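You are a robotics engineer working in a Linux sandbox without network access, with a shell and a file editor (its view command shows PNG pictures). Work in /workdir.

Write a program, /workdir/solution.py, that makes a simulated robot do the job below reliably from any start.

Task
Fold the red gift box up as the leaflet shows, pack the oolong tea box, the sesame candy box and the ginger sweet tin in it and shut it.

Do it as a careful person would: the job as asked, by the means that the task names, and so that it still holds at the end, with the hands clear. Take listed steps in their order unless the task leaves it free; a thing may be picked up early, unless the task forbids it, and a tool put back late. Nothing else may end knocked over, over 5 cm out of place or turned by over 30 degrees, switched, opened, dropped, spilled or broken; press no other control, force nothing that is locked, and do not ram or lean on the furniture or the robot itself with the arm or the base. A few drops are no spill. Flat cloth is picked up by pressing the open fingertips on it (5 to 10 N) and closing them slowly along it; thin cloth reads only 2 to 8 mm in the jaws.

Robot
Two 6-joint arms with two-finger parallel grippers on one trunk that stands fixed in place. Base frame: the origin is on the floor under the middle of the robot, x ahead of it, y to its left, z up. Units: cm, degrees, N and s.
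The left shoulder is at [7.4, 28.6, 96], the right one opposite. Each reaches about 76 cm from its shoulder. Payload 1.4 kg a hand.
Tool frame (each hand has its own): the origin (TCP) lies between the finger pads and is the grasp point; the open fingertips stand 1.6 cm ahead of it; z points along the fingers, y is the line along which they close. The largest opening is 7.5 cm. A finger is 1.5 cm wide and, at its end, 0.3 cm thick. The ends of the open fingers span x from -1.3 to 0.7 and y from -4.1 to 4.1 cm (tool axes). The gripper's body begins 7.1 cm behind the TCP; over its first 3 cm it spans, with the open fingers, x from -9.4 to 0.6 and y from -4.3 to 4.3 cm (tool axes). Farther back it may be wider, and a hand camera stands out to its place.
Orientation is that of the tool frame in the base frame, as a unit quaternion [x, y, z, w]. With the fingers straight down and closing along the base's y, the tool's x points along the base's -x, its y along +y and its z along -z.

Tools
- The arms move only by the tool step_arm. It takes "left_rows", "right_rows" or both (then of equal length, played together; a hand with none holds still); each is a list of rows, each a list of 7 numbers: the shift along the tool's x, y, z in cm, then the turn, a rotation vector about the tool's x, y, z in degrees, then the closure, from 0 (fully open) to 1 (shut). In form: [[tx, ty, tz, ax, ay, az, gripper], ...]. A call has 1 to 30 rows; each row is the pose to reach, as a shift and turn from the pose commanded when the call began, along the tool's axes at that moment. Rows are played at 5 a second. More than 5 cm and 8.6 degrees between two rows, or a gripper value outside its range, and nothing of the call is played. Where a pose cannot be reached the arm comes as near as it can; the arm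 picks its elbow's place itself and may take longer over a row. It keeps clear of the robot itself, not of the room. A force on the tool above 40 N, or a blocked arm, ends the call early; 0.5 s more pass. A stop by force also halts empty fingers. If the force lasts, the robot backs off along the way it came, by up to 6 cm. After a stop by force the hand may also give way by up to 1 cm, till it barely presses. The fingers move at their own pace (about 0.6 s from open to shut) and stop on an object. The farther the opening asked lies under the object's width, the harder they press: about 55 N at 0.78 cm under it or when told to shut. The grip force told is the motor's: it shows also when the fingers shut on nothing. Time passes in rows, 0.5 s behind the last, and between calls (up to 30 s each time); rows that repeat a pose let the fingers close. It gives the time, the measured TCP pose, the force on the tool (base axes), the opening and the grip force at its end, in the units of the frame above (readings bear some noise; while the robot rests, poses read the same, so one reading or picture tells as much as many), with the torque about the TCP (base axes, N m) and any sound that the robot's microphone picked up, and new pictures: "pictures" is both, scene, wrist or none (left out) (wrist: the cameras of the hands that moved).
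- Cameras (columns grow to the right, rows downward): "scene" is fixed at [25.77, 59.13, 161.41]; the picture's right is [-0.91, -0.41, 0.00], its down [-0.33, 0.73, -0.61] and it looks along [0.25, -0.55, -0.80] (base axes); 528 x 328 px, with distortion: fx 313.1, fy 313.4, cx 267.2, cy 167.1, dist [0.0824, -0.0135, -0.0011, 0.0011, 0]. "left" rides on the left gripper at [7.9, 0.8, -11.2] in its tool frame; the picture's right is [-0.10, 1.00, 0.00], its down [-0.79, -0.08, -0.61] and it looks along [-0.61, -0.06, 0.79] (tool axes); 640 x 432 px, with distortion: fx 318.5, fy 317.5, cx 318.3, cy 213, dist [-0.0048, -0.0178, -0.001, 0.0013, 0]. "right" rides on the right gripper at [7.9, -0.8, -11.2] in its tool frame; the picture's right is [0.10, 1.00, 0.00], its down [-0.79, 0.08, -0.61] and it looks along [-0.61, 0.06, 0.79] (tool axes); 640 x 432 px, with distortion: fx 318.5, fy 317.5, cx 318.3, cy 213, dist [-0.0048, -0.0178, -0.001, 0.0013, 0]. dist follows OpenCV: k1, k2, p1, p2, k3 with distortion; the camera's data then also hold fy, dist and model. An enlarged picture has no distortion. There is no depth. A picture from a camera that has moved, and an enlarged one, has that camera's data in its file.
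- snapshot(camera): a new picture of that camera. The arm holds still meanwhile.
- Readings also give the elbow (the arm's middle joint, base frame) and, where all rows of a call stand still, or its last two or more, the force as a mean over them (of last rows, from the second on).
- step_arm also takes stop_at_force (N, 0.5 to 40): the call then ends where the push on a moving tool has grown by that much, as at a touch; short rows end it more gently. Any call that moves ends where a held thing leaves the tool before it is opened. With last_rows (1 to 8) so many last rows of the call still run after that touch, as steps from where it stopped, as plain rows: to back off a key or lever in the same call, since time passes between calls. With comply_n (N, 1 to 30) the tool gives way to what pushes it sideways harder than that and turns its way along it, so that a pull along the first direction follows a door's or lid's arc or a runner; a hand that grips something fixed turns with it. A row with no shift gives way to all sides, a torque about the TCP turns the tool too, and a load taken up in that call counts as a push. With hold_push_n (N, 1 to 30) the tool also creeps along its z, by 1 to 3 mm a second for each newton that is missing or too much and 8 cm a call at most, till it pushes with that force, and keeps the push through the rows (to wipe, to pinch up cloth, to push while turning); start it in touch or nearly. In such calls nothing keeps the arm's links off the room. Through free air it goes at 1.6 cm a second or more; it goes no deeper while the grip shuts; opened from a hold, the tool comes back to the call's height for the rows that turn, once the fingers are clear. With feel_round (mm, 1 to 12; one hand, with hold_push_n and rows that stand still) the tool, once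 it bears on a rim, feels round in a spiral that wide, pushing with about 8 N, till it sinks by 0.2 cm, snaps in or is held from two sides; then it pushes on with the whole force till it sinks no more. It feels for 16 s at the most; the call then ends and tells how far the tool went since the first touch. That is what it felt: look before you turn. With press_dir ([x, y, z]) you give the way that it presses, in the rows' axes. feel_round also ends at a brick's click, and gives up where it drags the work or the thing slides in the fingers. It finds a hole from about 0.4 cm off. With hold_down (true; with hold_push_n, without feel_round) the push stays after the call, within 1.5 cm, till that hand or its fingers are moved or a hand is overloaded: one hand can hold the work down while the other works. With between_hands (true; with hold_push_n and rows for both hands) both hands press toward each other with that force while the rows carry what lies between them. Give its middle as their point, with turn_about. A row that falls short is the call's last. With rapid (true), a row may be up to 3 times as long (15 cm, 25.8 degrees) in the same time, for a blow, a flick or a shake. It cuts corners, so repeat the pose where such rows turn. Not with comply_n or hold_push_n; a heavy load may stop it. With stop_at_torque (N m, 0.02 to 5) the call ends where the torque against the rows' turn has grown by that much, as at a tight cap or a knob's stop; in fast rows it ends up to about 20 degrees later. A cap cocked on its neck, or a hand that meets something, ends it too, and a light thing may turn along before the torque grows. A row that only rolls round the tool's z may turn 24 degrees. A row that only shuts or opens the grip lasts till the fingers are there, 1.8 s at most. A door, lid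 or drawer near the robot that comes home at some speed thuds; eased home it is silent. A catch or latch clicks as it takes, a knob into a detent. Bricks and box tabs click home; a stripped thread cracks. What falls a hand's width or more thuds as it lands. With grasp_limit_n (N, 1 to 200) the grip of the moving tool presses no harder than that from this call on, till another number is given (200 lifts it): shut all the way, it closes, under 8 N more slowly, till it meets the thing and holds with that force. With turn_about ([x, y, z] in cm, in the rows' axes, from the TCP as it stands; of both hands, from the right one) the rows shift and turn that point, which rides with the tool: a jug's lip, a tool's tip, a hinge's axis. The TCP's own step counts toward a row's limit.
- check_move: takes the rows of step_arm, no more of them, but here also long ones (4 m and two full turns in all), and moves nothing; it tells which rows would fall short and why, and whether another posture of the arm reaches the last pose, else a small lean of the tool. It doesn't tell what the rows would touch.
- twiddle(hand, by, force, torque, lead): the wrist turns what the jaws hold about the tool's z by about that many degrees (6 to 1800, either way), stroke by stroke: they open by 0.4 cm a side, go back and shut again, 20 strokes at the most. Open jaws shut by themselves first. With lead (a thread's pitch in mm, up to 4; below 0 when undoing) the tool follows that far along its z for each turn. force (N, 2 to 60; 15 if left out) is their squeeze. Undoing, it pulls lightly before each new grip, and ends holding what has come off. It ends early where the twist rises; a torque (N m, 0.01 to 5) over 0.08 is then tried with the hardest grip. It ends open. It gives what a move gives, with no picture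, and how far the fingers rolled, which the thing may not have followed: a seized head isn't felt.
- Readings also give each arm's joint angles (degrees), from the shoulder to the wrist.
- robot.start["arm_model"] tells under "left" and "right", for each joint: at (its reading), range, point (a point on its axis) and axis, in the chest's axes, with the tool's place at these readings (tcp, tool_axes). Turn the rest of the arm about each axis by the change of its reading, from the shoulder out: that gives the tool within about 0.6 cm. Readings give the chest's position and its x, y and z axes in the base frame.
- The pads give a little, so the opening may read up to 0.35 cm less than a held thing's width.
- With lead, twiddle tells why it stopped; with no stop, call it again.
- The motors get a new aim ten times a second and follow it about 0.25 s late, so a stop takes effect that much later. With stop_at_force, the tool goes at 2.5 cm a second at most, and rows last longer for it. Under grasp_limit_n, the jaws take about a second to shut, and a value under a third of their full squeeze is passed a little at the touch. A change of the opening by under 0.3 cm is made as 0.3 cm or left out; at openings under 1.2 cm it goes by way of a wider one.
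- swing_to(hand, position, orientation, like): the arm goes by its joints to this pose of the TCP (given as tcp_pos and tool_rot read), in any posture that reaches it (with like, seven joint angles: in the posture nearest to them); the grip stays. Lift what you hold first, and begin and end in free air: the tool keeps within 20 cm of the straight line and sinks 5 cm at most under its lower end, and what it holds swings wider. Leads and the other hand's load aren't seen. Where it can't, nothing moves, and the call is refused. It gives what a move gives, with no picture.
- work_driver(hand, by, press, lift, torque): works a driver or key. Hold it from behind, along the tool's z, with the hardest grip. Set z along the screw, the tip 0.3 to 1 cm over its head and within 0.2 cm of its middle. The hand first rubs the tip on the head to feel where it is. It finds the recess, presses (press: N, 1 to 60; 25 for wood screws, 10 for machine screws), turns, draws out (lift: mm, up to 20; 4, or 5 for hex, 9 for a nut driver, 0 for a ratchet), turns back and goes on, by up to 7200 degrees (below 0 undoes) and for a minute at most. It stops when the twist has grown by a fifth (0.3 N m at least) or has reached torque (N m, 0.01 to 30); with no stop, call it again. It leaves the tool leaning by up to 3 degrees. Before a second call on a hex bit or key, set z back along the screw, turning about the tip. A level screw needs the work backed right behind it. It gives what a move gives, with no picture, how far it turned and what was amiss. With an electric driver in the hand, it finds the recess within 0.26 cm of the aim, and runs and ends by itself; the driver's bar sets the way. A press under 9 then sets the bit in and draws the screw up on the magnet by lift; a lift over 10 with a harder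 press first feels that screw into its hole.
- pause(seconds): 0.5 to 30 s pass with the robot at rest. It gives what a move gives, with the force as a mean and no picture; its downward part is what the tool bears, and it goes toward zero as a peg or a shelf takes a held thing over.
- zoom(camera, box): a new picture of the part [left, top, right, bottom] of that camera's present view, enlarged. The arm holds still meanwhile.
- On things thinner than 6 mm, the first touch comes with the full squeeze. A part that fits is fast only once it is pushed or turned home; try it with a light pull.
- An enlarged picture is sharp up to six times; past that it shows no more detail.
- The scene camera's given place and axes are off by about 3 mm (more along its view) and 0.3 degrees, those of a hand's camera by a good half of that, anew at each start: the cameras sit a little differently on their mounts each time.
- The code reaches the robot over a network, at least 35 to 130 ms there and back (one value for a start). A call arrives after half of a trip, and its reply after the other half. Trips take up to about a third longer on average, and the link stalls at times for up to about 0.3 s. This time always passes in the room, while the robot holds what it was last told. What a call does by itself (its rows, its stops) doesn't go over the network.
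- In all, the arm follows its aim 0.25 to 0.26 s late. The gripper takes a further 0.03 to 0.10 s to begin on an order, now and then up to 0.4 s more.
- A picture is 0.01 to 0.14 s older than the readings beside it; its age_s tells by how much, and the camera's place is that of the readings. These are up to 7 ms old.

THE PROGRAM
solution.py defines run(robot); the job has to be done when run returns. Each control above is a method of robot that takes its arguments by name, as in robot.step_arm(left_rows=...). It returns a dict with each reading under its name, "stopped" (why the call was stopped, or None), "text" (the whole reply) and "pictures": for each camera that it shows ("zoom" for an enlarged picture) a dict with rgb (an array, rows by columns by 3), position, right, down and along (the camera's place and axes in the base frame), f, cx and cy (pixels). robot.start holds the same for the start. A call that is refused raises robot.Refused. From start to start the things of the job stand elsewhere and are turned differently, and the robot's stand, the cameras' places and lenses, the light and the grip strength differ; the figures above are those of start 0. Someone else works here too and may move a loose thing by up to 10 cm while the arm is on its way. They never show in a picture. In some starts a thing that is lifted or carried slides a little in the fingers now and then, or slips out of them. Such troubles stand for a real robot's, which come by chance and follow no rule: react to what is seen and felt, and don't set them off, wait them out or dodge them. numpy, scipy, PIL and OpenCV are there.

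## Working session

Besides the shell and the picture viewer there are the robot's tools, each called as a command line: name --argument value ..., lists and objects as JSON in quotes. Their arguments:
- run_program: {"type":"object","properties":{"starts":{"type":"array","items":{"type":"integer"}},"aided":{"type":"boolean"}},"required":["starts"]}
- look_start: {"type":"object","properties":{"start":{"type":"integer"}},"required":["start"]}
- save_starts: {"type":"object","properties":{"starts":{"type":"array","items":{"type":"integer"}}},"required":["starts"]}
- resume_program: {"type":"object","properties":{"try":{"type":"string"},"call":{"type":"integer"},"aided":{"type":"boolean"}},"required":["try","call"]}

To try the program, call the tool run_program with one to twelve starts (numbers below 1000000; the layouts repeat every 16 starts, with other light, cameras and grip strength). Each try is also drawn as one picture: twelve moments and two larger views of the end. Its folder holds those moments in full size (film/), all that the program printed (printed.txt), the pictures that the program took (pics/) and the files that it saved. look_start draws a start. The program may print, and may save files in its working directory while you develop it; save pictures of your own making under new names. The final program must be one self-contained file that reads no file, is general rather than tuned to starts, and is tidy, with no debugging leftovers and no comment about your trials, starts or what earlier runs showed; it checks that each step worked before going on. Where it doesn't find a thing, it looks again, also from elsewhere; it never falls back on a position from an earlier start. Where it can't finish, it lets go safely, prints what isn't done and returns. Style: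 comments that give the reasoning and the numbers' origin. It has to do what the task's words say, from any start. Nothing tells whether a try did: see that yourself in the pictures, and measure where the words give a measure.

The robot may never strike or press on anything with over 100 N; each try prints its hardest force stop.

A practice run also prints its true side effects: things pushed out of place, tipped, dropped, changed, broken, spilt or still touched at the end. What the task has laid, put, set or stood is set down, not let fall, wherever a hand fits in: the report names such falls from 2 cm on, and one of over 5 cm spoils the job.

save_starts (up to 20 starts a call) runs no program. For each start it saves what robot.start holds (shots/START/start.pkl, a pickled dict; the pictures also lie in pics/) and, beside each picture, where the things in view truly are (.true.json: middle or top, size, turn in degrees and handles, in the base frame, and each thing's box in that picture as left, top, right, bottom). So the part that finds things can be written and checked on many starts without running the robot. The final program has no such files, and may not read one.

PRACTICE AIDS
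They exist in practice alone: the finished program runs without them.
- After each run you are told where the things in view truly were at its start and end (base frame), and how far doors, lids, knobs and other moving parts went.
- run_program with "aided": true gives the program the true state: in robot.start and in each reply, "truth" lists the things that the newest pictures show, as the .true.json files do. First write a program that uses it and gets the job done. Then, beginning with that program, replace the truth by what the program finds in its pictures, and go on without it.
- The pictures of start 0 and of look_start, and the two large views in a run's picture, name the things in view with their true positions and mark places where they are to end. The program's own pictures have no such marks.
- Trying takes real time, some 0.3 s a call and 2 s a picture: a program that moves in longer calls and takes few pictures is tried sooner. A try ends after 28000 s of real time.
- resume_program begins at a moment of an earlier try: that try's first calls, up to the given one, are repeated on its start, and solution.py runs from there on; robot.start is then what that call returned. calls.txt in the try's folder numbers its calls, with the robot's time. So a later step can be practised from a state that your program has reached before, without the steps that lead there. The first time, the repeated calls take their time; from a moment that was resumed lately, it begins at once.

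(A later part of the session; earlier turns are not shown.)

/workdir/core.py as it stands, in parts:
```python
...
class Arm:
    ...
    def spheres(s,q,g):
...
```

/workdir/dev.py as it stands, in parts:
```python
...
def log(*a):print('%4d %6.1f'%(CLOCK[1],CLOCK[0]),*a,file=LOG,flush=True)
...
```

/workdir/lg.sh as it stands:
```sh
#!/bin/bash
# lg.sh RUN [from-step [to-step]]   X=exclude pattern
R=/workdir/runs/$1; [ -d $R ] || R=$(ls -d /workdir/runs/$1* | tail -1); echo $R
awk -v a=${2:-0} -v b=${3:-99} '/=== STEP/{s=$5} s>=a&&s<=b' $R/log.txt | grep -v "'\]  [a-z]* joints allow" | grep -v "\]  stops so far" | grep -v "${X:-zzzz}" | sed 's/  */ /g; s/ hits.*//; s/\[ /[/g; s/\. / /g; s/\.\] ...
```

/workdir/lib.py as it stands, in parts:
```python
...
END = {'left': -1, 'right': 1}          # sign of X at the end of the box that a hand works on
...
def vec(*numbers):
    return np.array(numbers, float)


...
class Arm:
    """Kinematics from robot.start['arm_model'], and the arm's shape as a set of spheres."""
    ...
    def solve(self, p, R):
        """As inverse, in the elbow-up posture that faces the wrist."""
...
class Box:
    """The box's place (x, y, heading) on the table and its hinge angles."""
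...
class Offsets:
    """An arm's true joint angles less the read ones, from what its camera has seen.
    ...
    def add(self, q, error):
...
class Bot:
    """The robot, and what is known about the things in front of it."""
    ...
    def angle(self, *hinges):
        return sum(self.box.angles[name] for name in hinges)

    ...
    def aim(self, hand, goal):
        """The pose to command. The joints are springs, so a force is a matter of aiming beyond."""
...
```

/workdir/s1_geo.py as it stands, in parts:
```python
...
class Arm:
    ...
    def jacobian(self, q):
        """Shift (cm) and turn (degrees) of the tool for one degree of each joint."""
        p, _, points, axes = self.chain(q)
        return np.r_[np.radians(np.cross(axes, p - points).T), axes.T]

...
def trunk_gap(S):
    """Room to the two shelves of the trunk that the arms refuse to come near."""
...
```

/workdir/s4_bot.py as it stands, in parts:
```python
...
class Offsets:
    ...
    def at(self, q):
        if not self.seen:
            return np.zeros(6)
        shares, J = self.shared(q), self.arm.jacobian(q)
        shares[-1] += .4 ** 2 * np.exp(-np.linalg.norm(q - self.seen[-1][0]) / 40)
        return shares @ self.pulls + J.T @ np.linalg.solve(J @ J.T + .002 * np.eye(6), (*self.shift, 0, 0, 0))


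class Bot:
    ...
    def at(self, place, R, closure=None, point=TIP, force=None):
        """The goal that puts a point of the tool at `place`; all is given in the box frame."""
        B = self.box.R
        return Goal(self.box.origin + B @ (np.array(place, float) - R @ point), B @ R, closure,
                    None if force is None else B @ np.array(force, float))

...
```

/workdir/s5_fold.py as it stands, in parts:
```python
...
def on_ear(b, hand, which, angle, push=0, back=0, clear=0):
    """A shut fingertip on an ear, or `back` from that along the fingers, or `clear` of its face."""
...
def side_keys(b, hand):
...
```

```bash
cd /workdir && sed -n 632,762p s5_fold.py; N=60 W=260 ./lg.sh 086_start77 5 5 | tail -16; grep -h "stroke:1764" runs/086_start77/log.txt | head -3 | cut -c1-400
```

```text
# ---------------------------------------------------------------------------- ears and lid wings

def fold_flap(b, hand, flap, touch, entry, parents):
    """Push a flap round to 150 with a shut fingertip and hold it, till it stays at 90 by itself.

    touch(angle, push, back) is the fingertip on the flap, entry(angle) the way to it from outside.
    `parents` tells by how much the hinges that carry the flap may give.
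    """
    def measure(angle, spread):
        b.see(hand, guess={flap: (angle, spread), **{name: (b.angle(name), give) for name, give in parents.items()}})
        return b.angle(flap)

    def lag(goal):
        p, R = b.pose(hand)
        return np.linalg.norm(goal.p + goal.R @ TIP - p - R @ TIP)

    def stroke(b, target, lower):
        def on(angle, push=0):
            return touch(angle, push, 0).shifted((0, 0, -lower * ramp(angle, (40, 0), (90, 1))))

        b.approach(hand, lambda: entry(b.angle(flap))[0], flap, *[name for name in parents if parents[name] > 4])
        start = b.angle(*parents)
        b.move(hand, *entry(b.angle(flap))[1:], speed=2)
        for aim in np.arange(148, min(b.angle(flap), 100) - 8, -11)[::-1]:
            b.track(hand, on(aim, 1), speed=1.5)
            if lag(on(aim, 1)) > 3:     # the flap has jammed, and more force would only bend its wall
                break
        reached = measure(min(range(-20, 170, 4), key=lambda a: lag(on(a))) - 3, 30)
        if b.angle(*parents) > start + 14:      # the tip has got behind the panel that carries the flap
            reached = 40
        for _ in range(3):
            if not 100 < reached < target:
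                break
            aim += min(15, target + 2 - reached)
            b.track(hand, on(aim, 1), speed=1)
            reached = measure(reached + 5, 8)
        b.relax(hand)
        if reached > 100:
            b.wait(25)
            b.move(hand, *[on(a) for a in (*np.arange(aim - 12, 60, -12), 60)], speed=1.5)
            b.move(hand, touch(60, 0, 7), touch(60, 0, 8).shifted((0, 0, 4)))
        else:
            b.back_off(hand, 8)
        if measure(88 if reached > 100 else reached, 15) < 110:
            return reached > 100
        # No crease keeps that much, so the flap has been mistaken: look again from its other side.
        b.travel(hand, entry(0)[0])
        measure(60, 30)
        return False

    # Only a flap that has been held overfolded is taken to stay where it is seen. A tip that has
    # slipped over its rounded corner takes it lower down the next time.
    target, lower, held = 149, 0, True
    for _ in range(6):
        if held and b.angle(flap) >= 86.5:
            return
        held = attempt(b, hand, stroke, target, lower)
        target, lower = (target + 3, lower) if held else (target, min(lower + .5, 1) * (b.angle(flap) > 45))
    if b.angle(flap) < 85:
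        raise Stuck(f'the {flap} does not stay folded')


def on_ear(b, hand, which, angle, push=0, back=0, clear=0):
    """A shut fingertip on an ear, or `back` from that along the fingers, or `clear` of its face."""
    s, name = END[hand], f'{hand} {which} ear'
    if which == 'front':
        R = aimed(90 + s * ramp(angle, (20, 55), (100, 80 if s > 0 else 64)), 34, 270 + 70 * s)
        radius, y = ramp(angle, (20, 5), (70, 4.5)), -DEPTH - 4.2
    else:
        # The hand lies low, its finger plates turned down, to pass under the wing. Drawing the tip
        # toward the crease on the way keeps the wall from tipping inward.
        R = aimed(90 + s * ramp(angle, (30, 73), (80, 48), (143, 20)), ramp(angle, (-20, 54), (15, 62), (143, 60)),
                  270 - s * ramp(angle, (0, 5), (45, 30)))
        radius, y = ramp(angle, (17, 4.75), (35, 4.9), (90, 3.6), (125, 4.4)), DEPTH + ramp(angle, (70, 3), (120, 4))
    normal = b.box.normal(name, {name: angle})
    place = b.box.point(name, (s * (10 + radius), y, -.6 - clear), {name: angle})
    if which == 'back' and angle < 17:
        # The ear still crosses the line of the fingers, so it is their flat side that bears on its end.
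        beside = vec(.29 * s, .96, 0)
        end = b.box.point(name, (s * 16.05, DEPTH + 4, 0), {name: angle})
        place = end + ramp(angle, (-45, 2.6), (17, 1.5)) * R[:, 2] + (ramp(angle, (0, .85), (17, .6)) + clear) * beside
    return b.at(place - back * R[:, 2], R, 1, force=2 * push * normal)


def fold_ears(b, hand):
    """The back ear goes first: the folded front ear would be in the hand's way."""
    def back(angle, *how, **more):
        return on_ear(b, hand, 'back', angle, *how, **more)

    def front(angle, *how, **more):
        return on_ear(b, hand, 'front', angle, *how, **more)

    fold_flap(b, hand, hand + ' back ear', back,
              lambda a: [back(a, back=4.5, clear=1.8), back(a, back=2, clear=1.8), back(a, clear=1.5)],
              {'back wall': 4})
    fold_flap(b, hand, hand + ' front ear', front,
              lambda a: [front(a - 15, back=6), front(a - 19, back=3), front(a - 20)], {})


def on_wing(b, hand, angle, push=0, back=0, radius=None, lid=None):
    """The lid's crease is soft, so the lid gives as the wing is pushed: 15 degrees forward while the
    push is across it, and back in the end. A tip that does not follow it slides behind the lid."""
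    s, name = END[hand], hand + ' lid wing'
    R = aimed(90 + s * ramp(angle, (0, 88 if s > 0 else 76), (50, 72), (100, 40)), 65, 270 - s * ramp(angle, (60, 0), (90, 30)))
    lid = b.angle('lid') if lid is None else lid
    lid += push * ramp(angle, (-8, 0), (10, 11), (25, 15), (50, 11), (90, 0)) + ramp(angle, (80, 0), (150, -8))
    angles = {name: angle, 'lid': lid}
    radius = radius or ramp(angle, (0, 4.8), (50, 4.4), (100, 4.1), (140, 4.3))
    place = b.box.point(name, (s * (9.18 + radius), 18.4, -.6), angles) - back * R[:, 2]
    return b.at(place, R, 1, force=3 * push * b.box.normal(name, angles))


def fold_wing(b, hand):
    lid = None      # as it rests before the push

    def entry(angle):
        nonlocal lid
        lid = b.angle('lid')
        return [wing(angle - 10, radius=8.5), wing(angle - 14, radius=7), wing(angle - 20)]

    def wing(angle, *how, **more):
        return on_wing(b, hand, angle, *how, lid=lid, **more)

    keys = [(hand, wing(a, radius=r)) for a, r in ((-10, 8.5), (60, 4), (150, 4))]
    keys += [(h, Grip.pose(b.box, h, True)) for h in END]
    hold(b, OTHER[hand], b.best_place((42.5, 12, -91), keys), wide=True)
    fold_flap(b, hand, hand + ' lid wing', wing, entry, {'lid': 9})
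    b.park(hand)


# ----------------------------------------------------------------------------------- side walls
481  go press:1369 r tip [4.9 -6.2 3.4] goal [4.8 -6.4 3.5] F [1.6 1.6 12.9] w 0.23 g 50
482  see hold:1404 [44.4 12.2 -92.2] err [0 -0.1 0.3]
483  go stroke:1762 l tip [-16.9 12.9 5.3] goal [-18 13.5 5.1] F [3.9 -9.6 1.6] w 0.00 g 37
487  see stroke:1762 [44.3 12.3 -92.3] err [0 -0 0.2] Lbackear=-43(-40)
487  learn stroke:1762 left
488  ! stroke:1764 ['l'] stopped in row 3 (left hand): the force on the tool passed its limit at 40 N (the readings are from after the stop); the commanded pose is now the measured one stopped in row 3 (left hand): the force on the tool passed its limit at 40 
489  go stroke:1764 l tip [-15.2 10.4 1.7] goal [-13.1 13.6 2.4] F [-1.1 2.3 -1.2] w 0.00 g 0
490  go attempt:1422 l tip [-15.6 10 1.2] goal [-15.6 10.3 2 ] F [11.1 -27.2 4.7] w 0.00 g 0
491  ! attempt:1422 ['l'] stopped in row 2 (left hand): the force on the tool passed its limit at 40 N (the readings are from after the stop); the commanded pose is now the measured one stopped in row 2 (left hand): the force on the tool passed its limit at 40
492  go attempt:1422 l tip [-15.7 10.4 1.3] goal [-20.8 9.2 7.7] F [-2.2 4.5 -2.6] w 0.00 g 0
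493  ! hands_off:2518 ['l'] stopped in row 1 (left hand): the force on the tool passed its limit at 40 N (the readings are from after the stop); the commanded pose is now the measured one stopped in row 1 (left hand): the force on the tool passed its limit at 
494  go hands_off:2518 l tip [-15.4 9.2 0.2] goal [-16.1 10.3 1.6] F [-1.2 3 -2.1] w 0.00 g 0
494  FAILED Bumped("t: 800.8\nleft_tcp_pos: [54.94, 29.85, 75.78]\nleft_tool_rot: [-0.06, 0.884, -0.46, 0.062]\nleft_force: [4.5, 2.1, -1.3]\nleft_torque: [-0.02, 0.03, 0.01]\nleft_width: 0.0\nleft_gripper_force:
495  ! hands_off:2518 ['l'] stopped in row 1 (left hand): the force on the tool passed its limit at 40 N (the readings are from after the stop); the commanded pose is now the measured one stopped in row 1 (left hand): the force on the tool passed its limit at 
496  go hands_off:2518 l tip [-15.8 9.5 0.7] goal [-15.8 9.1 0.5] F [-1.6 3 -1.5] w 0.00 g 0
496  === END real 1377
 291  500.1     go stroke:1764 r tip [13.3 13.7  3.6] goal [13.3 13.4  2.5] F [ 0.9 -1.3  3. ] w 0.00 g 39
 329  557.0     go stroke:1764 r tip [ 14.3 -10.1   3.9] goal [ 14.  -10.    3.8] F [ 2.4 -2.2  1.2] w 0.00 g 38
 488  794.0   ! stroke:1764 ['l'] stopped in row 3 (left hand): the force on the tool passed its limit at 40 N (the readings are from after the stop); the commanded pose is now the measured one stopped in row 3 (left hand): the force on the tool passed its limit at 40 N (the readings are from after the stop); the commanded pose is now the measured one
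```

View /workdir/runs/086_start77/film.png

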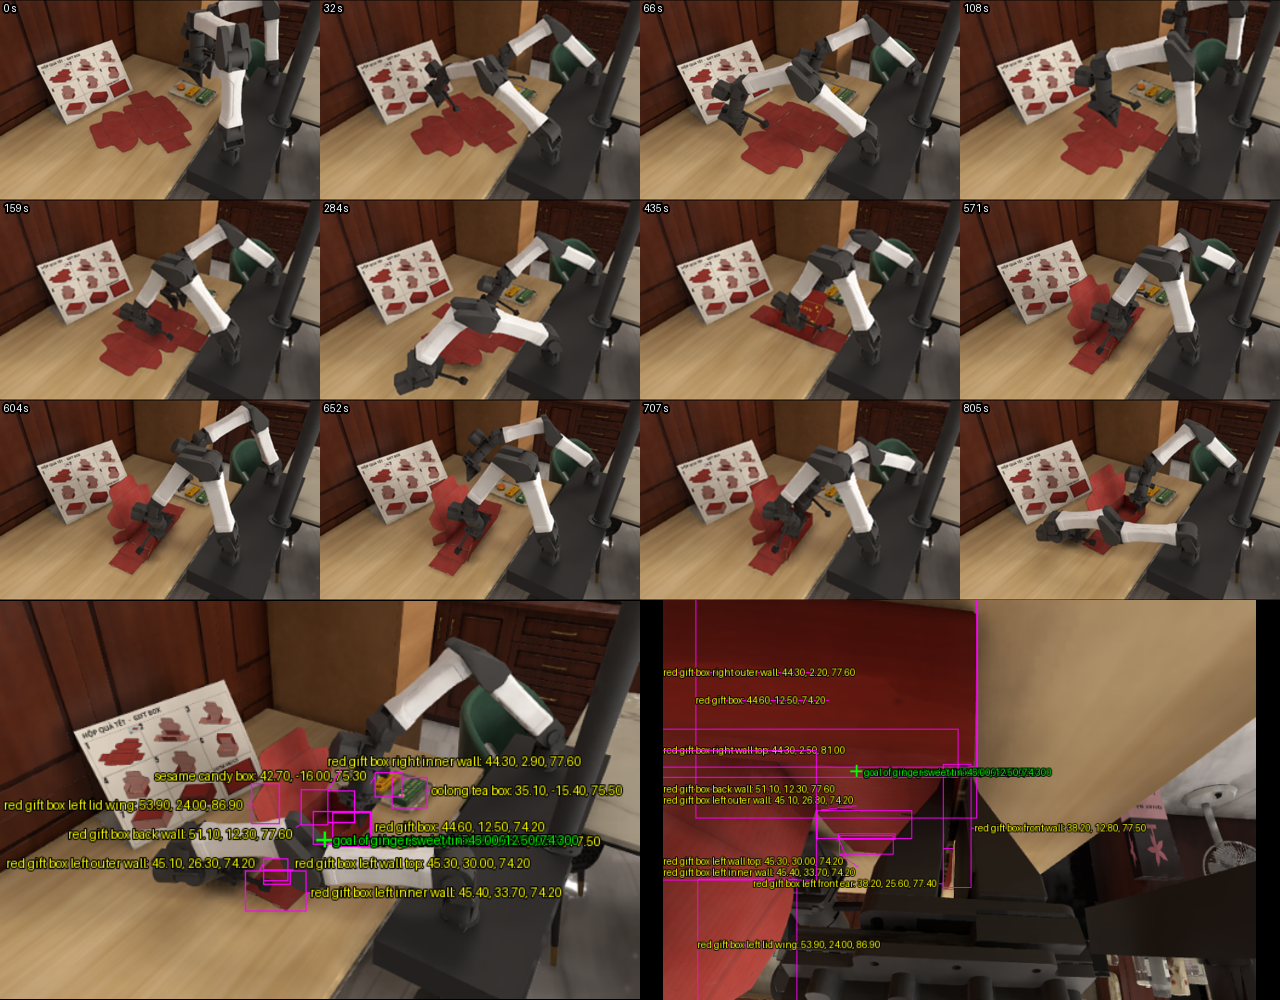

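```bash
cd /workdir && sed -n 480,500p runs/086_start77/calls.txt | cut -c1-300; grep -A12 "^ 494.*FAILED" runs/086_start77/log.txt | head -5| cut -c1-900; grep "learn stroke:1762 left" runs/086_start77/log.txt; ls shots shots/13 shots/13/pics; sed -n 130,245p s1_geo.py
```

```text
480 784.4 s step_arm
481 786.4 s step_arm
482 786.5 s zoom
483 792.1 s step_arm
484 792.2 s zoom
485 792.3 s snapshot
486 792.5 s snapshot
487 792.6 s snapshot
488 794.0 s step_arm
489 795.9 s step_arm
490 796.8 s step_arm
491 797.8 s step_arm
492 799.4 s step_arm
493 800.8 s step_arm
494 802.4 s step_arm
495 803.8 s step_arm
496 805.4 s step_arm
 494  802.4 FAILED Bumped("t: 800.8\nleft_tcp_pos: [54.94, 29.85, 75.78]\nleft_tool_rot: [-0.06, 0.884, -0.46, 0.062]\nleft_force: [4.5, 2.1, -1.3]\nleft_torque: [-0.02, 0.03, 0.01]\nleft_width: 0.0\nleft_gripper_force:
 495  803.8   ! hands_off:2518 ['l'] stopped in row 1 (left hand): the force on the tool passed its limit at 40 N (the readings are from after the stop); the commanded pose is now the measured one stopped in row 1 (left hand): the force on the tool passed its limit at 40 N (the readings are from after the stop); the commanded pose is now the measured one
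 496  805.4     go hands_off:2518 l tip [-15.8   9.5   0.7] goal [-15.8   9.1   0.5] F [-1.6  3.  -1.5] w 0.00 g 0
 496  805.4 === END real 1377
 487  792.1   learn stroke:1762 left hits 2 [-0.3 -0.1  0.1  0.1 -0.3 -0.1]
shots:
0
1
10
11
12
13
14
15
2
3
4
5
6
7
8
9

shots/13:
pics
start.pkl

shots/13/pics:
000_left.json
000_left.png
000_left.true.json
000_right.json
000_right.png
000_right.true.json
000_scene.json
000_scene.png
000_scene.true.json

    def __init__(self, p, R, closure=None, force=None, on=TIP, raw=False):
        self.p, self.R, self.closure = np.array(p, float), R, closure
        self.force, self.on, self.raw = force, on, raw

    def shifted(self, by):
        return Goal(self.p + by, self.R, self.closure, self.force, self.on)


# ------------------------------------------------------------------------------------- the arms

class Arm:
    """Kinematics from robot.start['arm_model'], and the arm's shape as a set of spheres."""
    JOINTS = [0, 1, 3, 4, 5, 6]         # the third reading belongs to no joint
    WRIST = vec(-4.4, 0, -16.6)         # where the last two axes cross, in the tool frame

    def __init__(self, model, chest, hand):
        self.hand = hand
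        self.zero = np.array(model['at'])[self.JOINTS]
        self.low, self.high = np.array(model['range'])[self.JOINTS].T
        self.points = np.array(model['point'])[self.JOINTS] + chest
        self.axes = np.array(model['axis'])[self.JOINTS]
        self.tcp = np.array(model['tcp']) + chest
        self.tool = Rotation.from_matrix(np.array(model['tool_axes']).T).as_matrix()

    def chain(self, q):
        """TCP position and orientation, and a point and the direction of each joint's axis."""
        R, t, points, axes = np.eye(3), np.zeros(3), [], []
        for point, axis, angle in zip(self.points, self.axes, q - self.zero):
            points.append(R @ point + t)
            axes.append(R @ axis)
            turn = rot(axis, angle)
            R, t = R @ turn, t + R @ (point - turn @ point)
        return R @ self.tcp + t, R @ self.tool, np.array(points), np.array(axes)

    def pose(self, q):
        return self.chain(q)[:2]

    def jacobian(self, q):
        """Shift (cm) and turn (degrees) of the tool for one degree of each joint."""
        p, _, points, axes = self.chain(q)
        return np.r_[np.radians(np.cross(axes, p - points).T), axes.T]

    def inverse(self, p, R, q, rounds=40):
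        """Joint angles near q for a pose, and the error left (a radian counts as 20 cm)."""
        for _ in range(rounds):
            p1, R1, points, axes = self.chain(q)
            error = np.r_[p - p1, 20 * Rotation.from_matrix(R @ R1.T).as_rotvec()]
            if np.abs(error).max() < .01:
                break
            J = np.r_[np.cross(axes, p1 - points).T, 20 * axes.T]
            step = np.degrees(J.T @ np.linalg.solve(J @ J.T + np.eye(6), error))
            q = np.clip(q + step * min(1, 25 / np.abs(step).max()), self.low, self.high)
        return q, np.linalg.norm(error)

    def solve(self, p, R):
        """As inverse, in the elbow-up posture that faces the wrist."""
        x, y, _ = p + R @ self.WRIST - self.points[0]
        heading = np.degrees(np.arctan2(y, x)) * self.axes[0][2]
        tried = []
        for roll in (0, 80, -80):
            tried.append(self.inverse(p, R, vec(heading, 30, 80, 50, 90, roll), 25))
            if tried[-1][1] < .03:
                break
        return min(tried, key=lambda t: t[1])

    def slack(self, q):
        """Degrees left to the nearest joint limit; an elbow under 14 is too straight to push."""
        return min(np.minimum(q - self.low, self.high - q).min(), q[2] - 14)

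    def spheres(self, q, closure, load=()):
        """Rows of x, y, z, radius, ending with the upper arm's six. Sizes are from the pictures."""
        p, R, points, axes = self.chain(q)
        half = JAWS / 2 * (1 - closure)
        a_finger = [(.1, .2, 1.2, .45), (-.2, .4, 0, .8), (0, .7, -1.8, 1), (-2, .5, -1.8, 1),
                    (0, 1.1, -4, 1.2), (-2.5, 1, -4, 1.2), (-5.3, 1, -4.2, 1.2),
                    (-8.2, 1, -4.9, 1.1), (-8.2, 1, -7, 1.1), (0, 1, -6, 1.1)]
        hand = [(x, k * (half + y), z, r) for k in (1, -1) for x, y, z, r in a_finger]
        hand += [(x, y, -6.8, 1.5) for x in (-8, -4.2, -.3) for y in (-2.8, 0, 2.8)]    # palm
        hand += [(-4.4, 0, z, 3) for z in (-10, -13, -16, -18.5)]                       # motors
        hand += [(x, -END[self.hand] * x / 10, -12.4, r)                                # camera
                 for x, r in ((8, 1.8), (5, .7), (3, .7), (1, .7))]
        hand = np.array(hand + list(load))
        wrist = p + R @ self.WRIST
        out = axes[4] * np.sign((points[4] - wrist) @ axes[4])
        up = np.cross(axes[3], points[3] - points[2])
        up *= np.sign(up[2]) / np.linalg.norm(up)
        links = [[*wrist + out * k, 3.1] for k in (5.5, 7.8)]
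        links += [[*points[3] + axes[3] * k, 3.2] for k in (-1.5, 1.5)]
        links += [[*points[2] + (points[3] - points[2]) * t + 4 * (1 - t) * up, 3.3]
                  for t in np.linspace(0, .85, 7)]
        links += [[*points[1] + (points[2] - points[1]) * t, 3.5] for t in np.linspace(.3, 1, 6)]
        return np.r_[np.c_[hand[:, :3] @ R.T + p, hand[:, 3]], links]


def sphere_gap(S, T):
    apart = np.linalg.norm(S[:, None, :3] - T[None, :, :3], axis=2)
    return (apart - S[:, None, 3] - T[None, :, 3]).min()


def trunk_gap(S):
    """Room to the two shelves of the trunk that the arms refuse to come near."""
    x, y, z, r = S[:-6].T
    gaps = []
    for front, bottom, top, half in ((20.1, 86.8, 88.7, 45.5), (24.6, 82.8, 85.3, 48.4)):
        apart = [np.maximum(x - front, 0), np.maximum(top - z, z - bottom), np.maximum(abs(y) - half, 0)]
        gaps.append((np.linalg.norm(apart, axis=0) - r).min())
    return min(gaps)


def tray_gap(tray, S):
    """Room to the tray (16 x 24 cm) with the things on it, which reach 2.6 cm above the table."""
    beside = np.maximum(np.abs((S[:, :2] - tray[:2]) @ rot_z(tray[2])[:2, :2]) - (8, 12), 0)
    above = np.maximum(S[:, 2] - TABLE - 2.8, 0)
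    return (np.hypot(np.linalg.norm(beside, axis=1), above) - S[:, 3]).min()
```

```bash
cd /workdir && sed -n 958,1004p s5_fold.py; cat > t14.py <<'EOF'
from lib import *
import pickle,glob,sys
np.set_printoptions(precision=1,suppress=True,linewidth=200)
def load(d,s):
    st,M,box,g,goal,tr,ck=pickle.load(open(d+f'/step{s}.pkl','rb'))
    b=Bot.__new__(Bot);b.__dict__.update(st);b.arm={h:Arm(M['arm_model'][h],np.array(M['chest position']),h) for h in END}
    b.offsets={h:Offsets(b.arm[h]) for h in END}
    for h in END:
        for x in st['seen'][h]:b.offsets[h].add(*x)
    b.box=box and Box(*box);b.goal={};b.grip=None
    b.now={}
    for h in END:
        p,R=b.command[h];q=b.arm[h].solve(p,R)[0]
        b.now.update({h+'_tcp_pos':list(p),h+'_tool_rot':list(Rotation.from_matrix(R).as_quat()),h+'_joint angles':list(np.insert(q,2,0)),h+'_width':1})
    return b
if __name__=='__main__':
  for d in sorted(glob.glob('runs/086_start*')):
    for s,h in ((3,'right'),(5,'left')):
        try:b=load(d,s+1 if glob.glob(d+f'/step{s+1}.pkl') else s)
        except Exception as e:continue
        b.box.place=[vec(*map(float,re.search(r'\[(.*)\]',l).group(1).split())) for l in open(d+'/log.txt') if 'place end_ears' in l][(s-3)//2]
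        a=load(d,s).angle(h+' back ear')
        G=[on_ear(b,h,'back',a,back=4.5,clear=1.8),on_ear(b,h,'back',a,back=2,clear=1.8),on_ear(b,h,'back',a,clear=1.5),on_ear(b,h,'back',a,1),on_ear(b,h,'back',-10,1),on_ear(b,h,'back',20,1),on_ear(b,h,'back',60,0,7)]
        print(d[-2:],h,b.box.place,'%.0f'%a,np.array([b.arm[h].solve(*b.aim(h,g))[0][2] for g in G]),np.array([b.arm[h].solve(g.p,g.R)[0][2] for g in G[:2]]))
  print(b.arm['left'].low,b.arm['left'].high)
EOF
python3 t14.py
```

```text
def side_keys(b, hand):
    s = END[hand]
    R = aimed(90 + 90 * s, 10, 270)
    ear = min(b.angle(hand + ' back ear'), -15)
    goals = [on_ear(b, hand, 'back', ear, clear=1.5), on_ear(b, hand, 'back', ear, back=4.5, clear=1.8),
             on_ear(b, hand, 'back', 150), on_ear(b, hand, 'front', 150),
             b.at((s * 26, -2, 1), R, 0, finger(R, (-s, 0, 0))), on_side(b, hand, 0, 30, 8.5, back=1.5),
             on_side(b, hand, 90, 80, 3, gap=4), on_hem(b, hand, 9.9, 1.4, 2, 1)]
    return [(hand, goal) for goal in goals] + [(h, Grip.pose(b.box, h, False)) for h in END if h != hand]


RIGHT_PLACE = (44, 22, -88)     # the box's right end and flat side wall lie before the right arm
LEFT_PLACE = (44.5, 12.5, -90)


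def end_ears(b, hand):
    """While the first ears are folded the front wall leans outward, to give the hand room."""
    usual, angle = (RIGHT_PLACE, 81) if hand == 'right' else (LEFT_PLACE, 90.5)
    place = b.best_place(usual, side_keys(b, hand))
    if b.grip:
        hold(b, b.grip.hand, place)
    hold(b, OTHER[hand], place, angle)
    fold_ears(b, hand)


def end_wall(b, hand):
    hinges = side_hinges(hand)
    if hand == 'right':
        b.grip.press(85)
    for push, radius in ((9, 2.5), (10, 2), (11, 2.5), (9, 2), (10, 2.5)):
        if b.angle(*hinges) < 15:
            attempt(b, hand, lift_side, hand, push)
        if b.angle(*hinges) < 15:
            continue
        if b.angle(hinges[0]) < 20 and b.angle(*hinges[1:]) > 48:
            attempt(b, hand, hoist_side, hand)
        if hand == 'right' and b.angle('back wall') < 87.5 and b.angle(*hinges) < 125:
            attempt(b, hand, stand_back_wall, hand)
        if attempt(b, hand, roll_side, hand, radius) and attempt(b, hand, click_side, hand):
            b.box.angles.update(dict.fromkeys(hinges + [hand + ' front ear', hand + ' back ear', 'back wall'], 90.))
            b.park(hand)
            return
        outer, top, inner = (b.angle(name) for name in hinges)
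        b.back_off(hand)
        b.see(hand, guess=dict(zip(hinges, ((.6 * max(outer - 10, 0), 25), (top, 15), (.65 * inner, 25)))))
76 right [ 43.  22. -88.] -42 [ 55.6  47.5  40.7  50.6  72.6  89.8 122.5] [54.2 45.9]
76 left [ 44.5  12.5 -90. ] -29 [ 35.2  39.1  43.5  54.5  62.6  74.8 109.7] [41.2 44.6]
77 right [ 44.  23. -88.] -41 [ 32.8  23.3  18.6  25.3  56.4  78.  114.1] [45.5 33.6]
77 left [ 44.5  12.5 -90. ] -42 [ 41.3  44.7  48.8  59.5  70.6  81.3 114. ] [35.5 39.2]
78 right [ 44.  22. -88.] -39 [ 50.6  41.5  33.1  45.7  68.1  86.4 120.1] [49.6 40. ]
78 left [ 44.5  12.5 -90. ] -22 [ 45.4  48.5  52.2  61.8  66.7  78.7 112.9] [45.  48.4]
79 right [ 42.  23. -88.] -29 [ 60.9  54.   48.8  56.7  70.3  88.2 121.3] [64.9 58.4]
79 left [ 44.5  12.5 -90. ] -30 [ 32.6  36.2  40.8  52.3  61.2  74.1 109.5] [40.6 44. ]
80 right [ 43.  22. -88.] -39 [ 60.2  52.7  46.7  55.8  75.4  92.5 124.7] [54.9 46.8]
80 left [ 44.5  12.5 -90. ] -36 [ 41.1  44.4  48.5  58.9  68.2  79.2 112.3] [36.9 40.5]
81 right [ 43.  25. -88.] -40 [ 36.4  24.3  27.3  26.7  57.5  78.6 113.9] [48.4 37.1]
81 left [ 44.5  12.5 -90. ] -41 [ 25.5  28.9  33.8  47.1  60.1  72.6 108.1] [34.6 38.5]
83 right [ 41.  25. -88.] -38 [ 64.1  56.6  50.7  58.3  76.6  93.1 124.2] [61.  53.2]
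83 left [ 44.5  12.5 -90. ] -37 [ 37.3  41.   45.4  56.3  66.4  77.7 111.3] [35.9 39.7]
84 right [ 44.  22. -88.] 0 [ 92.7  87.8  84.3  89.1  87.1  91.9 118. ] [93.4 88.5]
85 right [ 43.  22. -88.] -42 [ 57.3  49.5  42.9  52.6  74.2  91.5 123.9] [54.1 45.8]
85 left [ 44.5  12.5 -90. ] -19 [ 44.   47.3  51.3  60.8  64.4  76.3 110.7] [45.8 49.1]
86 right [ 44.  22. -88.] -34 [ 80.4  75.5  72.   77.6  83.9  89.9 117.3] [83.6 78.9]
87 right [ 43.  22. -88.] -41 [ 56.1  48.   41.3  51.2  72.5  90.  122.4] [55.1 47. ]
87 left [ 44.5  12.5 -90. ] -41 [ 34.6  38.6  43.1  54.5  66.   77.5 111.4] [34.7 38.6]
[-148.  -88.    2.  -88.    2. -118.] [173. 118. 175.  88. 178. 118.]
```

```bash
cd /workdir && cat > t15.py <<'EOF'
from t14 import *
d='runs/086_start77';f=open(d+'/rec.pkl','rb');L=[]
try:
    while 1:L.append(pickle.load(f))
except EOFError:pass
for r in L[-3:]:print(r['n'],r['where'],r['q'])
b=load(d,5);A=b.arm['left'];R=Rotation.from_quat([-0.06, 0.884, -0.46, 0.062]).as_matrix();p=vec(54.94,29.85,75.78)
q,m=A.solve(p,R);print(q,m,b.offsets['left'].at(q),A.jacobian(q)@b.offsets['left'].at(q));S=A.spheres(q,1);print(S[-17:]);print(np.linalg.svd(A.jacobian(q)*vec(1,1,1,.35,.35,.35)[:,None])[1]*100)
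q=L[-1]['q']['left'];print(A.spheres(q,1)[-17:-12],np.linalg.svd(A.jacobian(q)*vec(1,1,1,.35,.35,.35)[:,None])[1]*100)
for d in sorted(glob.glob('runs/086_start*')):
    f=open(d+'/rec.pkl','rb')
    try:
        while 1:
            r=pickle.load(f)
            if r.get('where','').startswith('stroke') and 'left back ear' in r['hinges'] and r['prior'][1]['left back ear']<0:print(d[-2:],r['n'],r['q']['left'])
    except EOFError:pass
EOF
python3 t15.py
```

```text
478 __init__:1325 {'left': array([-15.3,   6.1, 103.3,  66.6,  92. , -14.7]), 'right': array([ 46.1,  43.2,  72.8,  46.9,  73.9, -38.6])}
482 hold:1404 {'left': array([-15.3,   6.1, 103.3,  66.6,  92. , -14.7]), 'right': array([ 46.6,  50. ,  78. ,  34.9,  73.9, -38.5])}
487 stroke:1762 {'left': array([-15. ,  82.6,  22.1,  70.4,  38.3, -11.2]), 'right': array([ 46.6,  50. ,  78. ,  34.9,  73.9, -38.5])}
[-15.4  86.7  27.8  71.1  34.9 -10.6] 0.005876599809959988 [ 0.7  4.1 -7.4  6.1 -1.9  0.1] [-0.3 -1.1  0.2 -2.6  2.4 -0.5]
[[ 61.8  45.4  84.9   3.1]
 [ 64.   46.   84.7   3.1]
 [ 57.6  42.7  92.9   3.2]
 [ 56.8  45.6  92.9   3.2]
 [ 34.   37.8 101.5   3.3]
 [ 37.3  38.7 100.2   3.3]
 [ 40.6  39.6  99.    3.3]
 [ 43.9  40.5  97.8   3.3]
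 [ 47.2  41.4  96.6   3.3]
 [ 50.5  42.3  95.4   3.3]
 [ 53.7  43.2  94.1   3.3]
 [ 15.5  32.6  96.5   3.5]
 [ 19.1  33.6  96.7   3.5]
 [ 22.7  34.6  96.9   3.5]
 [ 26.2  35.6  97.1   3.5]
 [ 29.8  36.6  97.3   3.5]
 [ 33.3  37.6  97.5   3.5]]
[114.5  93.2  55.5  33.   23.3   2.4]
[[ 63.5  45.4  92.    3.1]
 [ 65.7  46.   92.2   3.1]
 [ 58.   42.4  99.    3.2]
 [ 57.2  45.3  99.    3.2]
 [ 33.3  37.3 103.4   3.3]] [117.3  99.7  54.4  32.1  24.    1.5]
76 494 [-15.7  81.4  24.3  75.5  36.2 -11.9]
77 487 [-15.   82.6  22.1  70.4  38.3 -11.2]
78 542 [-14.7  71.6  45.   62.7  37.5 -13.3]
78 546 [-13.   78.3  32.1  66.   37.4 -10.4]
79 422 [-15.1  78.5  30.3  72.2  35.7 -11.8]
80 396 [-15.6  74.6  39.6  63.5  34.7 -14.2]
81 546 [-14.9  83.1  22.5  72.6  38.4 -11.6]
83 388 [-15.3  78.4  32.8  68.5  38.4 -12.9]
85 482 [-16.2  78.3  31.6  71.5  36.4 -16.3]
85 486 [-14.2  86.2  16.4  74.9  36.2 -12. ]
87 653 [-14.   84.8  18.4  76.9  36.7 -13.1]
```

```bash
cd /workdir && cat > t16.py <<'EOF'
from t14 import *
for s,h,places in ((5,'left',[(44.5,12.5,-90),(43,12.5,-90),(42,12.5,-90),(41,12.5,-90),(44.5,12.5,-82),(43,12.5,-82),(42,12.5,-82),(43,10,-82),(43,12.5,-75),(43,10,-90),(43,15,-90)]),(3,'right',[(44,22,-88),(43,22,-88),(42,22,-88),(41,22,-88),(43,22,-94),(42,22,-94),(43,20,-88),(43,25,-88),(42,25,-94),(42,25,-100)])):
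  b=load('runs/086_start80',s);b.offsets={k:Offsets(b.arm[k]) for k in END};b.box.angles[h+' back ear']=-42
  for p in places:
    b.box.place=vec(*p);E=[];T=[];L=[]
    for k,g in side_keys(b,h):
        P,R=b.aim(k,g);q,m=b.arm[k].solve(P,R);E.append(q[2]);T.append(trunk_gap(b.arm[k].spheres(q,g.closure or 0)));L.append(np.minimum(q-b.arm[k].low,b.arm[k].high-q)[[0,1,3,4,5]].min())
    print(h,p,'elb',np.round(E[:2]),'trunk',np.array(T).clip(None,9),'lim',np.round(L).min(),np.argmin(L))
EOF
python3 t16.py
```

```text
left (44.5, 12.5, -90) elb [43. 35.] trunk [9.  9.  7.2 9.  9.  7.  5.2 5.4 9. ] lim 20.0 5
left (43, 12.5, -90) elb [54. 48.] trunk [9.  9.  6.1 8.7 8.9 5.6 3.9 4.1 8. ] lim 22.0 5
left (42, 12.5, -90) elb [59. 54.] trunk [9.  9.  5.3 7.7 8.2 4.7 3.1 3.3 7. ] lim 23.0 5
left (41, 12.5, -90) elb [64. 59.] trunk [9.  9.  4.7 6.8 7.4 3.8 2.5 2.5 6.1] lim 23.0 5
left (44.5, 12.5, -82) elb [70. 68.] trunk [9.  9.  6.6 7.5 7.5 2.3 3.2 4.1 9. ] lim 27.0 2
left (43, 12.5, -82) elb [76. 74.] trunk [9.  9.  5.5 6.1 6.5 1.3 2.3 2.9 9. ] lim 24.0 2
left (42, 12.5, -82) elb [80. 78.] trunk [9.  9.  4.8 5.2 5.9 0.8 1.8 2.2 8.2] lim 22.0 2
left (43, 10, -82) elb [81. 79.] trunk [9.  9.  5.4 6.1 6.4 1.2 2.3 2.9 9. ] lim 25.0 2
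left (43, 12.5, -75) elb [92. 91.] trunk [9.  9.  4.7 4.1 5.1 0.7 1.7 2.2 9. ] lim 22.0 2
left (43, 10, -90) elb [59. 55.] trunk [9.  9.  6.  8.7 8.9 5.5 3.9 4.  8. ] lim 28.0 5
left (43, 15, -90) elb [46. 37.] trunk [9.  9.  6.1 8.7 8.9 6.3 3.9 4.1 8. ] lim 15.0 5
right (44, 22, -88) elb [36. 52.] trunk [9.  9.  7.1 9.  9.  7.3 5.2 5.2 8.5] lim 22.0 8
right (43, 22, -88) elb [45. 58.] trunk [9.  9.  6.3 9.  9.  6.4 4.3 4.4 7.6] lim 22.0 8
right (42, 22, -88) elb [52. 63.] trunk [9.  9.  5.5 8.5 8.7 5.4 3.5 3.5 6.6] lim 21.0 8
right (41, 22, -88) elb [58. 68.] trunk [9.  9.  4.9 7.6 8.  4.5 2.8 2.8 5.6] lim 21.0 8
right (43, 22, -94) elb [67. 77.] trunk [9.  9.  5.8 7.6 7.5 2.8 2.9 3.4 8.6] lim 13.0 8
right (42, 22, -94) elb [71. 81.] trunk [9.  9.  5.1 6.7 6.8 2.  2.3 2.7 7.6] lim 13.0 8
right (43, 20, -88) elb [51. 62.] trunk [9.  9.  6.3 9.  9.  6.4 4.3 4.4 7.6] lim 26.0 8
right (43, 25, -88) elb [33. 52.] trunk [9.  9.  6.3 9.  9.  6.4 4.3 4.4 7.6] lim 15.0 8
right (42, 25, -94) elb [65. 77.] trunk [9.  9.  5.1 6.7 6.8 2.  2.3 2.7 7.6] lim 7.0 8
right (42, 25, -100) elb [80. 91.] trunk [9.  9.  4.8 4.9 5.4 0.6 1.6 2.1 8.7] lim 0.0 8
```

```bash
cd /workdir && N=75 W=170 ./lg.sh 086_start82 2 2 | sed -n 2,8p;  N=75 W=170 ./lg.sh 086_start82 2 2 | sed -n 16,70p; grep -n "FLOOR_HOLDER =\|BACKSTOP =\|^LINE" s*.py; grep -c "meet the other arm" runs/086_start*/log.txt runs/085_start*/log.txt | tr '\n' ' '; grep -h "out of reach" runs/086_start*/log.txt | awk '{print $4,$5}' | sort | uniq -c
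```

```text
149  === STEP 2 back_wall real 284
150  go hold_floor:1529 r tip [-4.9 -3.1 11.2] goal [-6.3 -1.3 12.3] F [-3.5 -3.1 -0.7] w 0.00 g 7
152  see hold_floor:1529 [44.3 13.9 0.4] err [-0.1 -0.1 0.1]
153  go hold_floor:1530 r tip [-4.6 0.5 1.4] goal [-5 0.2 0.3] F [0.4 0.4 2.8] w 0.00 g 7
154  go hold_floor:1531 r tip [-5 -1.7 -0.2] goal [-5 0.2 0.3] F [0.7 -2.2 23.2] w 0.00 g 7
155  see hold_floor:1532 [44.3 14 0.4] err [-0 -0.1 0.1] front=69(73)
156  go lift_lid:1555 l tip [-5 26.2 10.4] goal [-5.3 27.4 10.7] F [2.1 0.3 -0.6] w 7.47 g 0
170  go turn_page:1589 l tip [-2.1 35.2 4.5] goal [-3.4 31.9 3 ] F [-2.2 -3.1 1.1] w 5.27 g 0
171  go turn_page:1589 l tip [-3.1 29.7 3 ] goal [-3.4 28.2 3 ] F [0.3 2.9 -0.9] w 5.27 g 0
172  go turn_page:1592 l tip [-2.2 30.2 4.4] goal [-3.1 29.1 4 ] F [-0.5 -0.7 -1.2] w 5.27 g 0
173  go turn_page:1593 l tip [-2.2 29.9 5.2] goal [-3.1 29.1 4.5] F [0.2 1.8 -0.6] w 0.23 g 38
174  go turn_page:1599 l tip [-2.1 30.1 7.3] goal [-3.1 29.5 6.4] F [0.3 -1.6 -1.3] w 0.23 g 37
175  go turn_page:1599 l tip [-2.2 30.4 9.8] goal [-3.1 28.7 8.9] F [0.4 -0.7 -1.8] w 0.23 g 38
176  go turn_page:1599 l tip [-2.6 29.7 11.9] goal [-3.1 27.6 11.2] F [2 -0.5 -1.3] w 0.23 g 38
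177  go turn_page:1599 l tip [-2.8 28.6 14.5] goal [-3.1 26.2 13.4] F [2.2 2.6 -1.8] w 0.23 g 38
178  go turn_page:1599 l tip [-2.5 27.2 16.8] goal [-3.1 24.7 15.4] F [2.2 2.2 -2.1] w 0.23 g 38
179  go turn_page:1599 l tip [-2.5 25.7 18.5] goal [-3.1 23 17.2] F [3.5 5.2 -1 ] w 0.23 g 38
180  go turn_page:1599 l tip [-2.1 22.5 21.1] goal [-3.2 19.8 19.9] F [1.8 2.3 3 ] w 0.23 g 37
181  go turn_page:1599 l tip [-2 17.1 22.9] goal [-3.2 15.4 22.2] F [3.1 2.6 1 ] w 0.23 g 37
182  go turn_page:1599 l tip [-2.8 11 23.5] goal [-3.2 10.6 23.6] F [-1.9 1.8 -1.3] w 0.23 g 37
183  go turn_page:1599 l tip [-3.8 5.6 22.8] goal [-3.2 5.7 24 ] F [-2.2 1.1 0 ] w 0.23 g 37
184  go turn_page:1599 l tip [-3.8 2.8 21.9] goal [-3.2 2.4 23.6] F [-3.3 3.3 0.2] w 0.23 g 37
185  ! turn_page:1599 ['l'] left hand out of reach, approached as far as the arm can: row 2 (row 2: the arm would meet the other arm; short by 0.6 cm and 1.0 degrees)
185  go turn_page:1599 l tip [-3.7 1.5 21.2] goal [-3.2 0.3 23.2] F [-4.3 4.2 1.1] w 0.23 g 37
187  go turn_page:1602 l tip [-3.7 17.2 19.8] goal [-3.2 18.4 20.8] F [-2.6 -4 -2.8] w 0.23 g 36
188  go turn_page:1605 l tip [-3.3 21.5 24.4] goal [-3.2 22.2 25.2] F [-2.7 -2.1 -1.2] w 5.29 g 0
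190  see turn_page:1607 [42.8 9.7 0.4] err [0.1 -0 0.1] front=70(74) back=15(16) lid=31(31) tuckflap=6(6)
192  see turn_page:1607 [42.8 9.7 0.4] err [0.1 -0 0.1] back=15(16) lid=31(31) tuckflap=7(6)
193  go turn_page:1591 l tip [-3.2 27.9 17 ] goal [-4 29.8 17.9] F [0.4 -0.1 1 ] w 5.29 g 0
195  see turn_page:1591 [42.7 9.7 0.3] err [0.1 -0 -0 ]
196  go turn_page:1592 l tip [-3.4 23.6 12.8] goal [-3.1 24 13.6] F [1.1 1.9 -0.5] w 5.29 g 0
197  go turn_page:1593 l tip [-3.5 23.4 13 ] goal [-3.1 23.7 13.9] F [0.6 0.4 -0.8] w 0.23 g 36
198  go turn_page:1599 l tip [-2.6 23.4 13.9] goal [-3.1 22.8 13.8] F [-1.4 -0.7 -0.7] w 0.23 g 36
199  go turn_page:1599 l tip [-2.5 21.9 15.8] goal [-3.1 21.3 15.4] F [-0.6 0.2 -2.8] w 0.23 g 36
200  go turn_page:1599 l tip [-2.5 19.1 18.2] goal [-3.2 18.4 17.8] F [1.4 0.8 -3.1] w 0.23 g 36
201  go turn_page:1599 l tip [-2.4 15.2 20.3] goal [-3.2 14.5 19.9] F [-0.2 1 -4.2] w 0.23 g 37
202  go turn_page:1599 l tip [-3 10.7 21.7] goal [-3.2 10.2 21.1] F [1 3.3 -6.4] w 0.23 g 37
203  go turn_page:1599 l tip [-3.1 6.2 22.1] goal [-3.2 5.8 21.4] F [1.4 3.7 -4.6] w 0.23 g 37
204  go turn_page:1599 l tip [-3.2 3.4 21.8] goal [-3.2 2.8 21.1] F [0.6 5.6 -5.7] w 0.23 g 36
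205  ! turn_page:1599 ['l'] left hand out of reach, approached as far as the arm can: row 1 (row 1: the arm would meet the other arm; short by 1.3 cm and 2.0 degrees)
205  go turn_page:1599 l tip [-3.2 3.4 21.9] goal [-3.2 1 20.7] F [2.9 5.3 -4.3] w 0.23 g 37
207  go turn_page:1602 l tip [-4.3 15.9 18.4] goal [-3.2 17.1 18.6] F [1.9 0.1 0.4] w 0.23 g 36
208  go turn_page:1605 l tip [-3.9 20.4 24.6] goal [-3.2 22.2 25.2] F [-1.4 -2.7 -1.9] w 5.22 g 0
210  see turn_page:1607 [41.6 6.8 -0.5] err [0.2 -0.2 0.2] back=45(34) lid=12(28) tuckflap=5(2)
211  go prebend_back:1620 l tip [-9.3 15.7 5.5] goal [-8.1 18.3 5.5] F [0.1 0.5 0.8] w 0.00 g 14
212  learn prebend_back:1621 left
213  go prebend_back:1622 l tip [-7.5 9.7 2.5] goal [-5 11.3 2.5] F [-1.2 2.4 2.1] w 0.00 g 14
214  go prebend_back:1623 l tip [-7.4 8.7 3.3] goal [-5 10.2 3.6] F [-0.2 1.7 -2.2] w 0.00 g 15
215  go prebend_back:1623 l tip [-6.9 8.6 4 ] goal [-5 9.6 4.1] F [-0.6 2.4 -1.1] w 0.00 g 14
216  go prebend_back:1623 l tip [-5.7 8.5 4.7] goal [-5 9 4.6] F [-1.9 2 -2.6] w 0.00 g 14
217  go prebend_back:1623 l tip [-5.2 7.7 5.3] goal [-5 8.2 4.9] F [0.7 2.6 -2.5] w 0.00 g 14
218  go prebend_back:1623 l tip [-5.1 6.9 5.4] goal [-5 7.5 5.2] F [-0.1 5.2 -4.7] w 0.00 g 14
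219  go prebend_back:1623 l tip [-5 6.2 5.5] goal [-5 6.7 5.3] F [-0.6 4.9 -2.4] w 0.00 g 14
220  go prebend_back:1623 l tip [-5.3 5.2 5.4] goal [-5 5.9 5.2] F [1.3 6 -2.6] w 0.00 g 14
221  go prebend_back:1623 l tip [-5.4 4.5 5.2] goal [-5 5.1 5.1] F [-1.4 6.1 0.4] w 0.00 g 14
222  go prebend_back:1623 l tip [-5.7 4 4.4] goal [-5 4.3 4.8] F [-1 7.4 2.5] w 0.00 g 14
223  go prebend_back:1623 l tip [-5.9 3.9 4 ] goal [-5 3.6 4.4] F [-2.8 9 1.3] w 0.00 g 14
225  go prebend_back:1627 l tip [-9.5 14.1 6.8] goal [-7 16.2 7 ] F [-0.1 -0.3 -0.5] w 0.00 g 14
227  see prebend_back:1628 [42.4 8.8 8 ] err [-2.9 1.2 -15.3] back=48(42) lid=4(20)
227  learn prebend_back:1628 left
228  ! prebend_back:1620 ['l'] left hand out of reach, approached as far as the arm can: row 3 (row 3: the arm would meet the robot's body; short by 0.5 cm and 2.0 degree
228  go prebend_back:1620 l tip [-9.3 15.2 6 ] goal [-7.9 18.3 5.9] F [0.7 -0.1 -1.6] w 0.00 g 14
s5_fold.py:304:LINE = -5       # X at which the hands lift these walls: holder and lifter in line, or the blank turns
s5_fold.py:414:FLOOR_HOLDER = rot_y(-18) @ aimed(90, 27, 180)      # the right hand, reaching over the front wall
s5_fold.py:415:BACKSTOP = aimed(88, 52, 180)
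solution.py:1414:LINE = -5       # X at which the hands lift these walls: holder and lifter in line, or the blank turns
solution.py:1524:FLOOR_HOLDER = rot_y(-18) @ aimed(90, 27, 180)      # the right hand, reaching over the front wall
solution.py:1525:BACKSTOP = aimed(88, 52, 180)
runs/086_start76/log.txt:0 runs/086_start77/log.txt:0 runs/086_start78/log.txt:0 runs/086_start79/log.txt:0 runs/086_start80/log.txt:0 runs/086_start81/log.txt:0 runs/086_start82/log.txt:2 runs/086_start83/log.txt:0 runs/086_start84/log.txt:0 runs/086_start85/log.txt:0 runs/086_start86/log.txt:0 runs/086_start87/log.txt:0 runs/085_start64/log.txt:0 runs/085_start65/log.txt:0 runs/085_start66/log.txt:0 runs/085_start67/log.txt:0 runs/085_start68/log.txt:1 runs/085_start69/log.txt:0 runs/085_start70/log.txt:0 runs/085_start71/log.txt:2 runs/085_start72/log.txt:0 runs/085_start73/log.txt:0 runs/085_start74/log.txt:0 runs/085_start75/log.txt:0       1 __init__:1325 ['l']
      3 __init__:1327 ['l']
      3 __init__:1328 ['l']
      1 attempt:1422 ['l']
      3 carry:1361 ['l']
      1 fold_back:1696 ['r']
      4 look_in:2448 ['r']
      2 pick:2397 ['r']
      1 pick:2403 ['r']
      3 pick:2411 ['r']
      1 pick:2416 ['r']
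      1 prebend_back:1620 ['l']
      1 press:1369 ['l']
      6 release:1379 ['l']
      3 release:1381 ['l']
      3 release:1382 ['l']
      1 set_down:2430 ['r']
      2 turn_page:1599 ['l']
```

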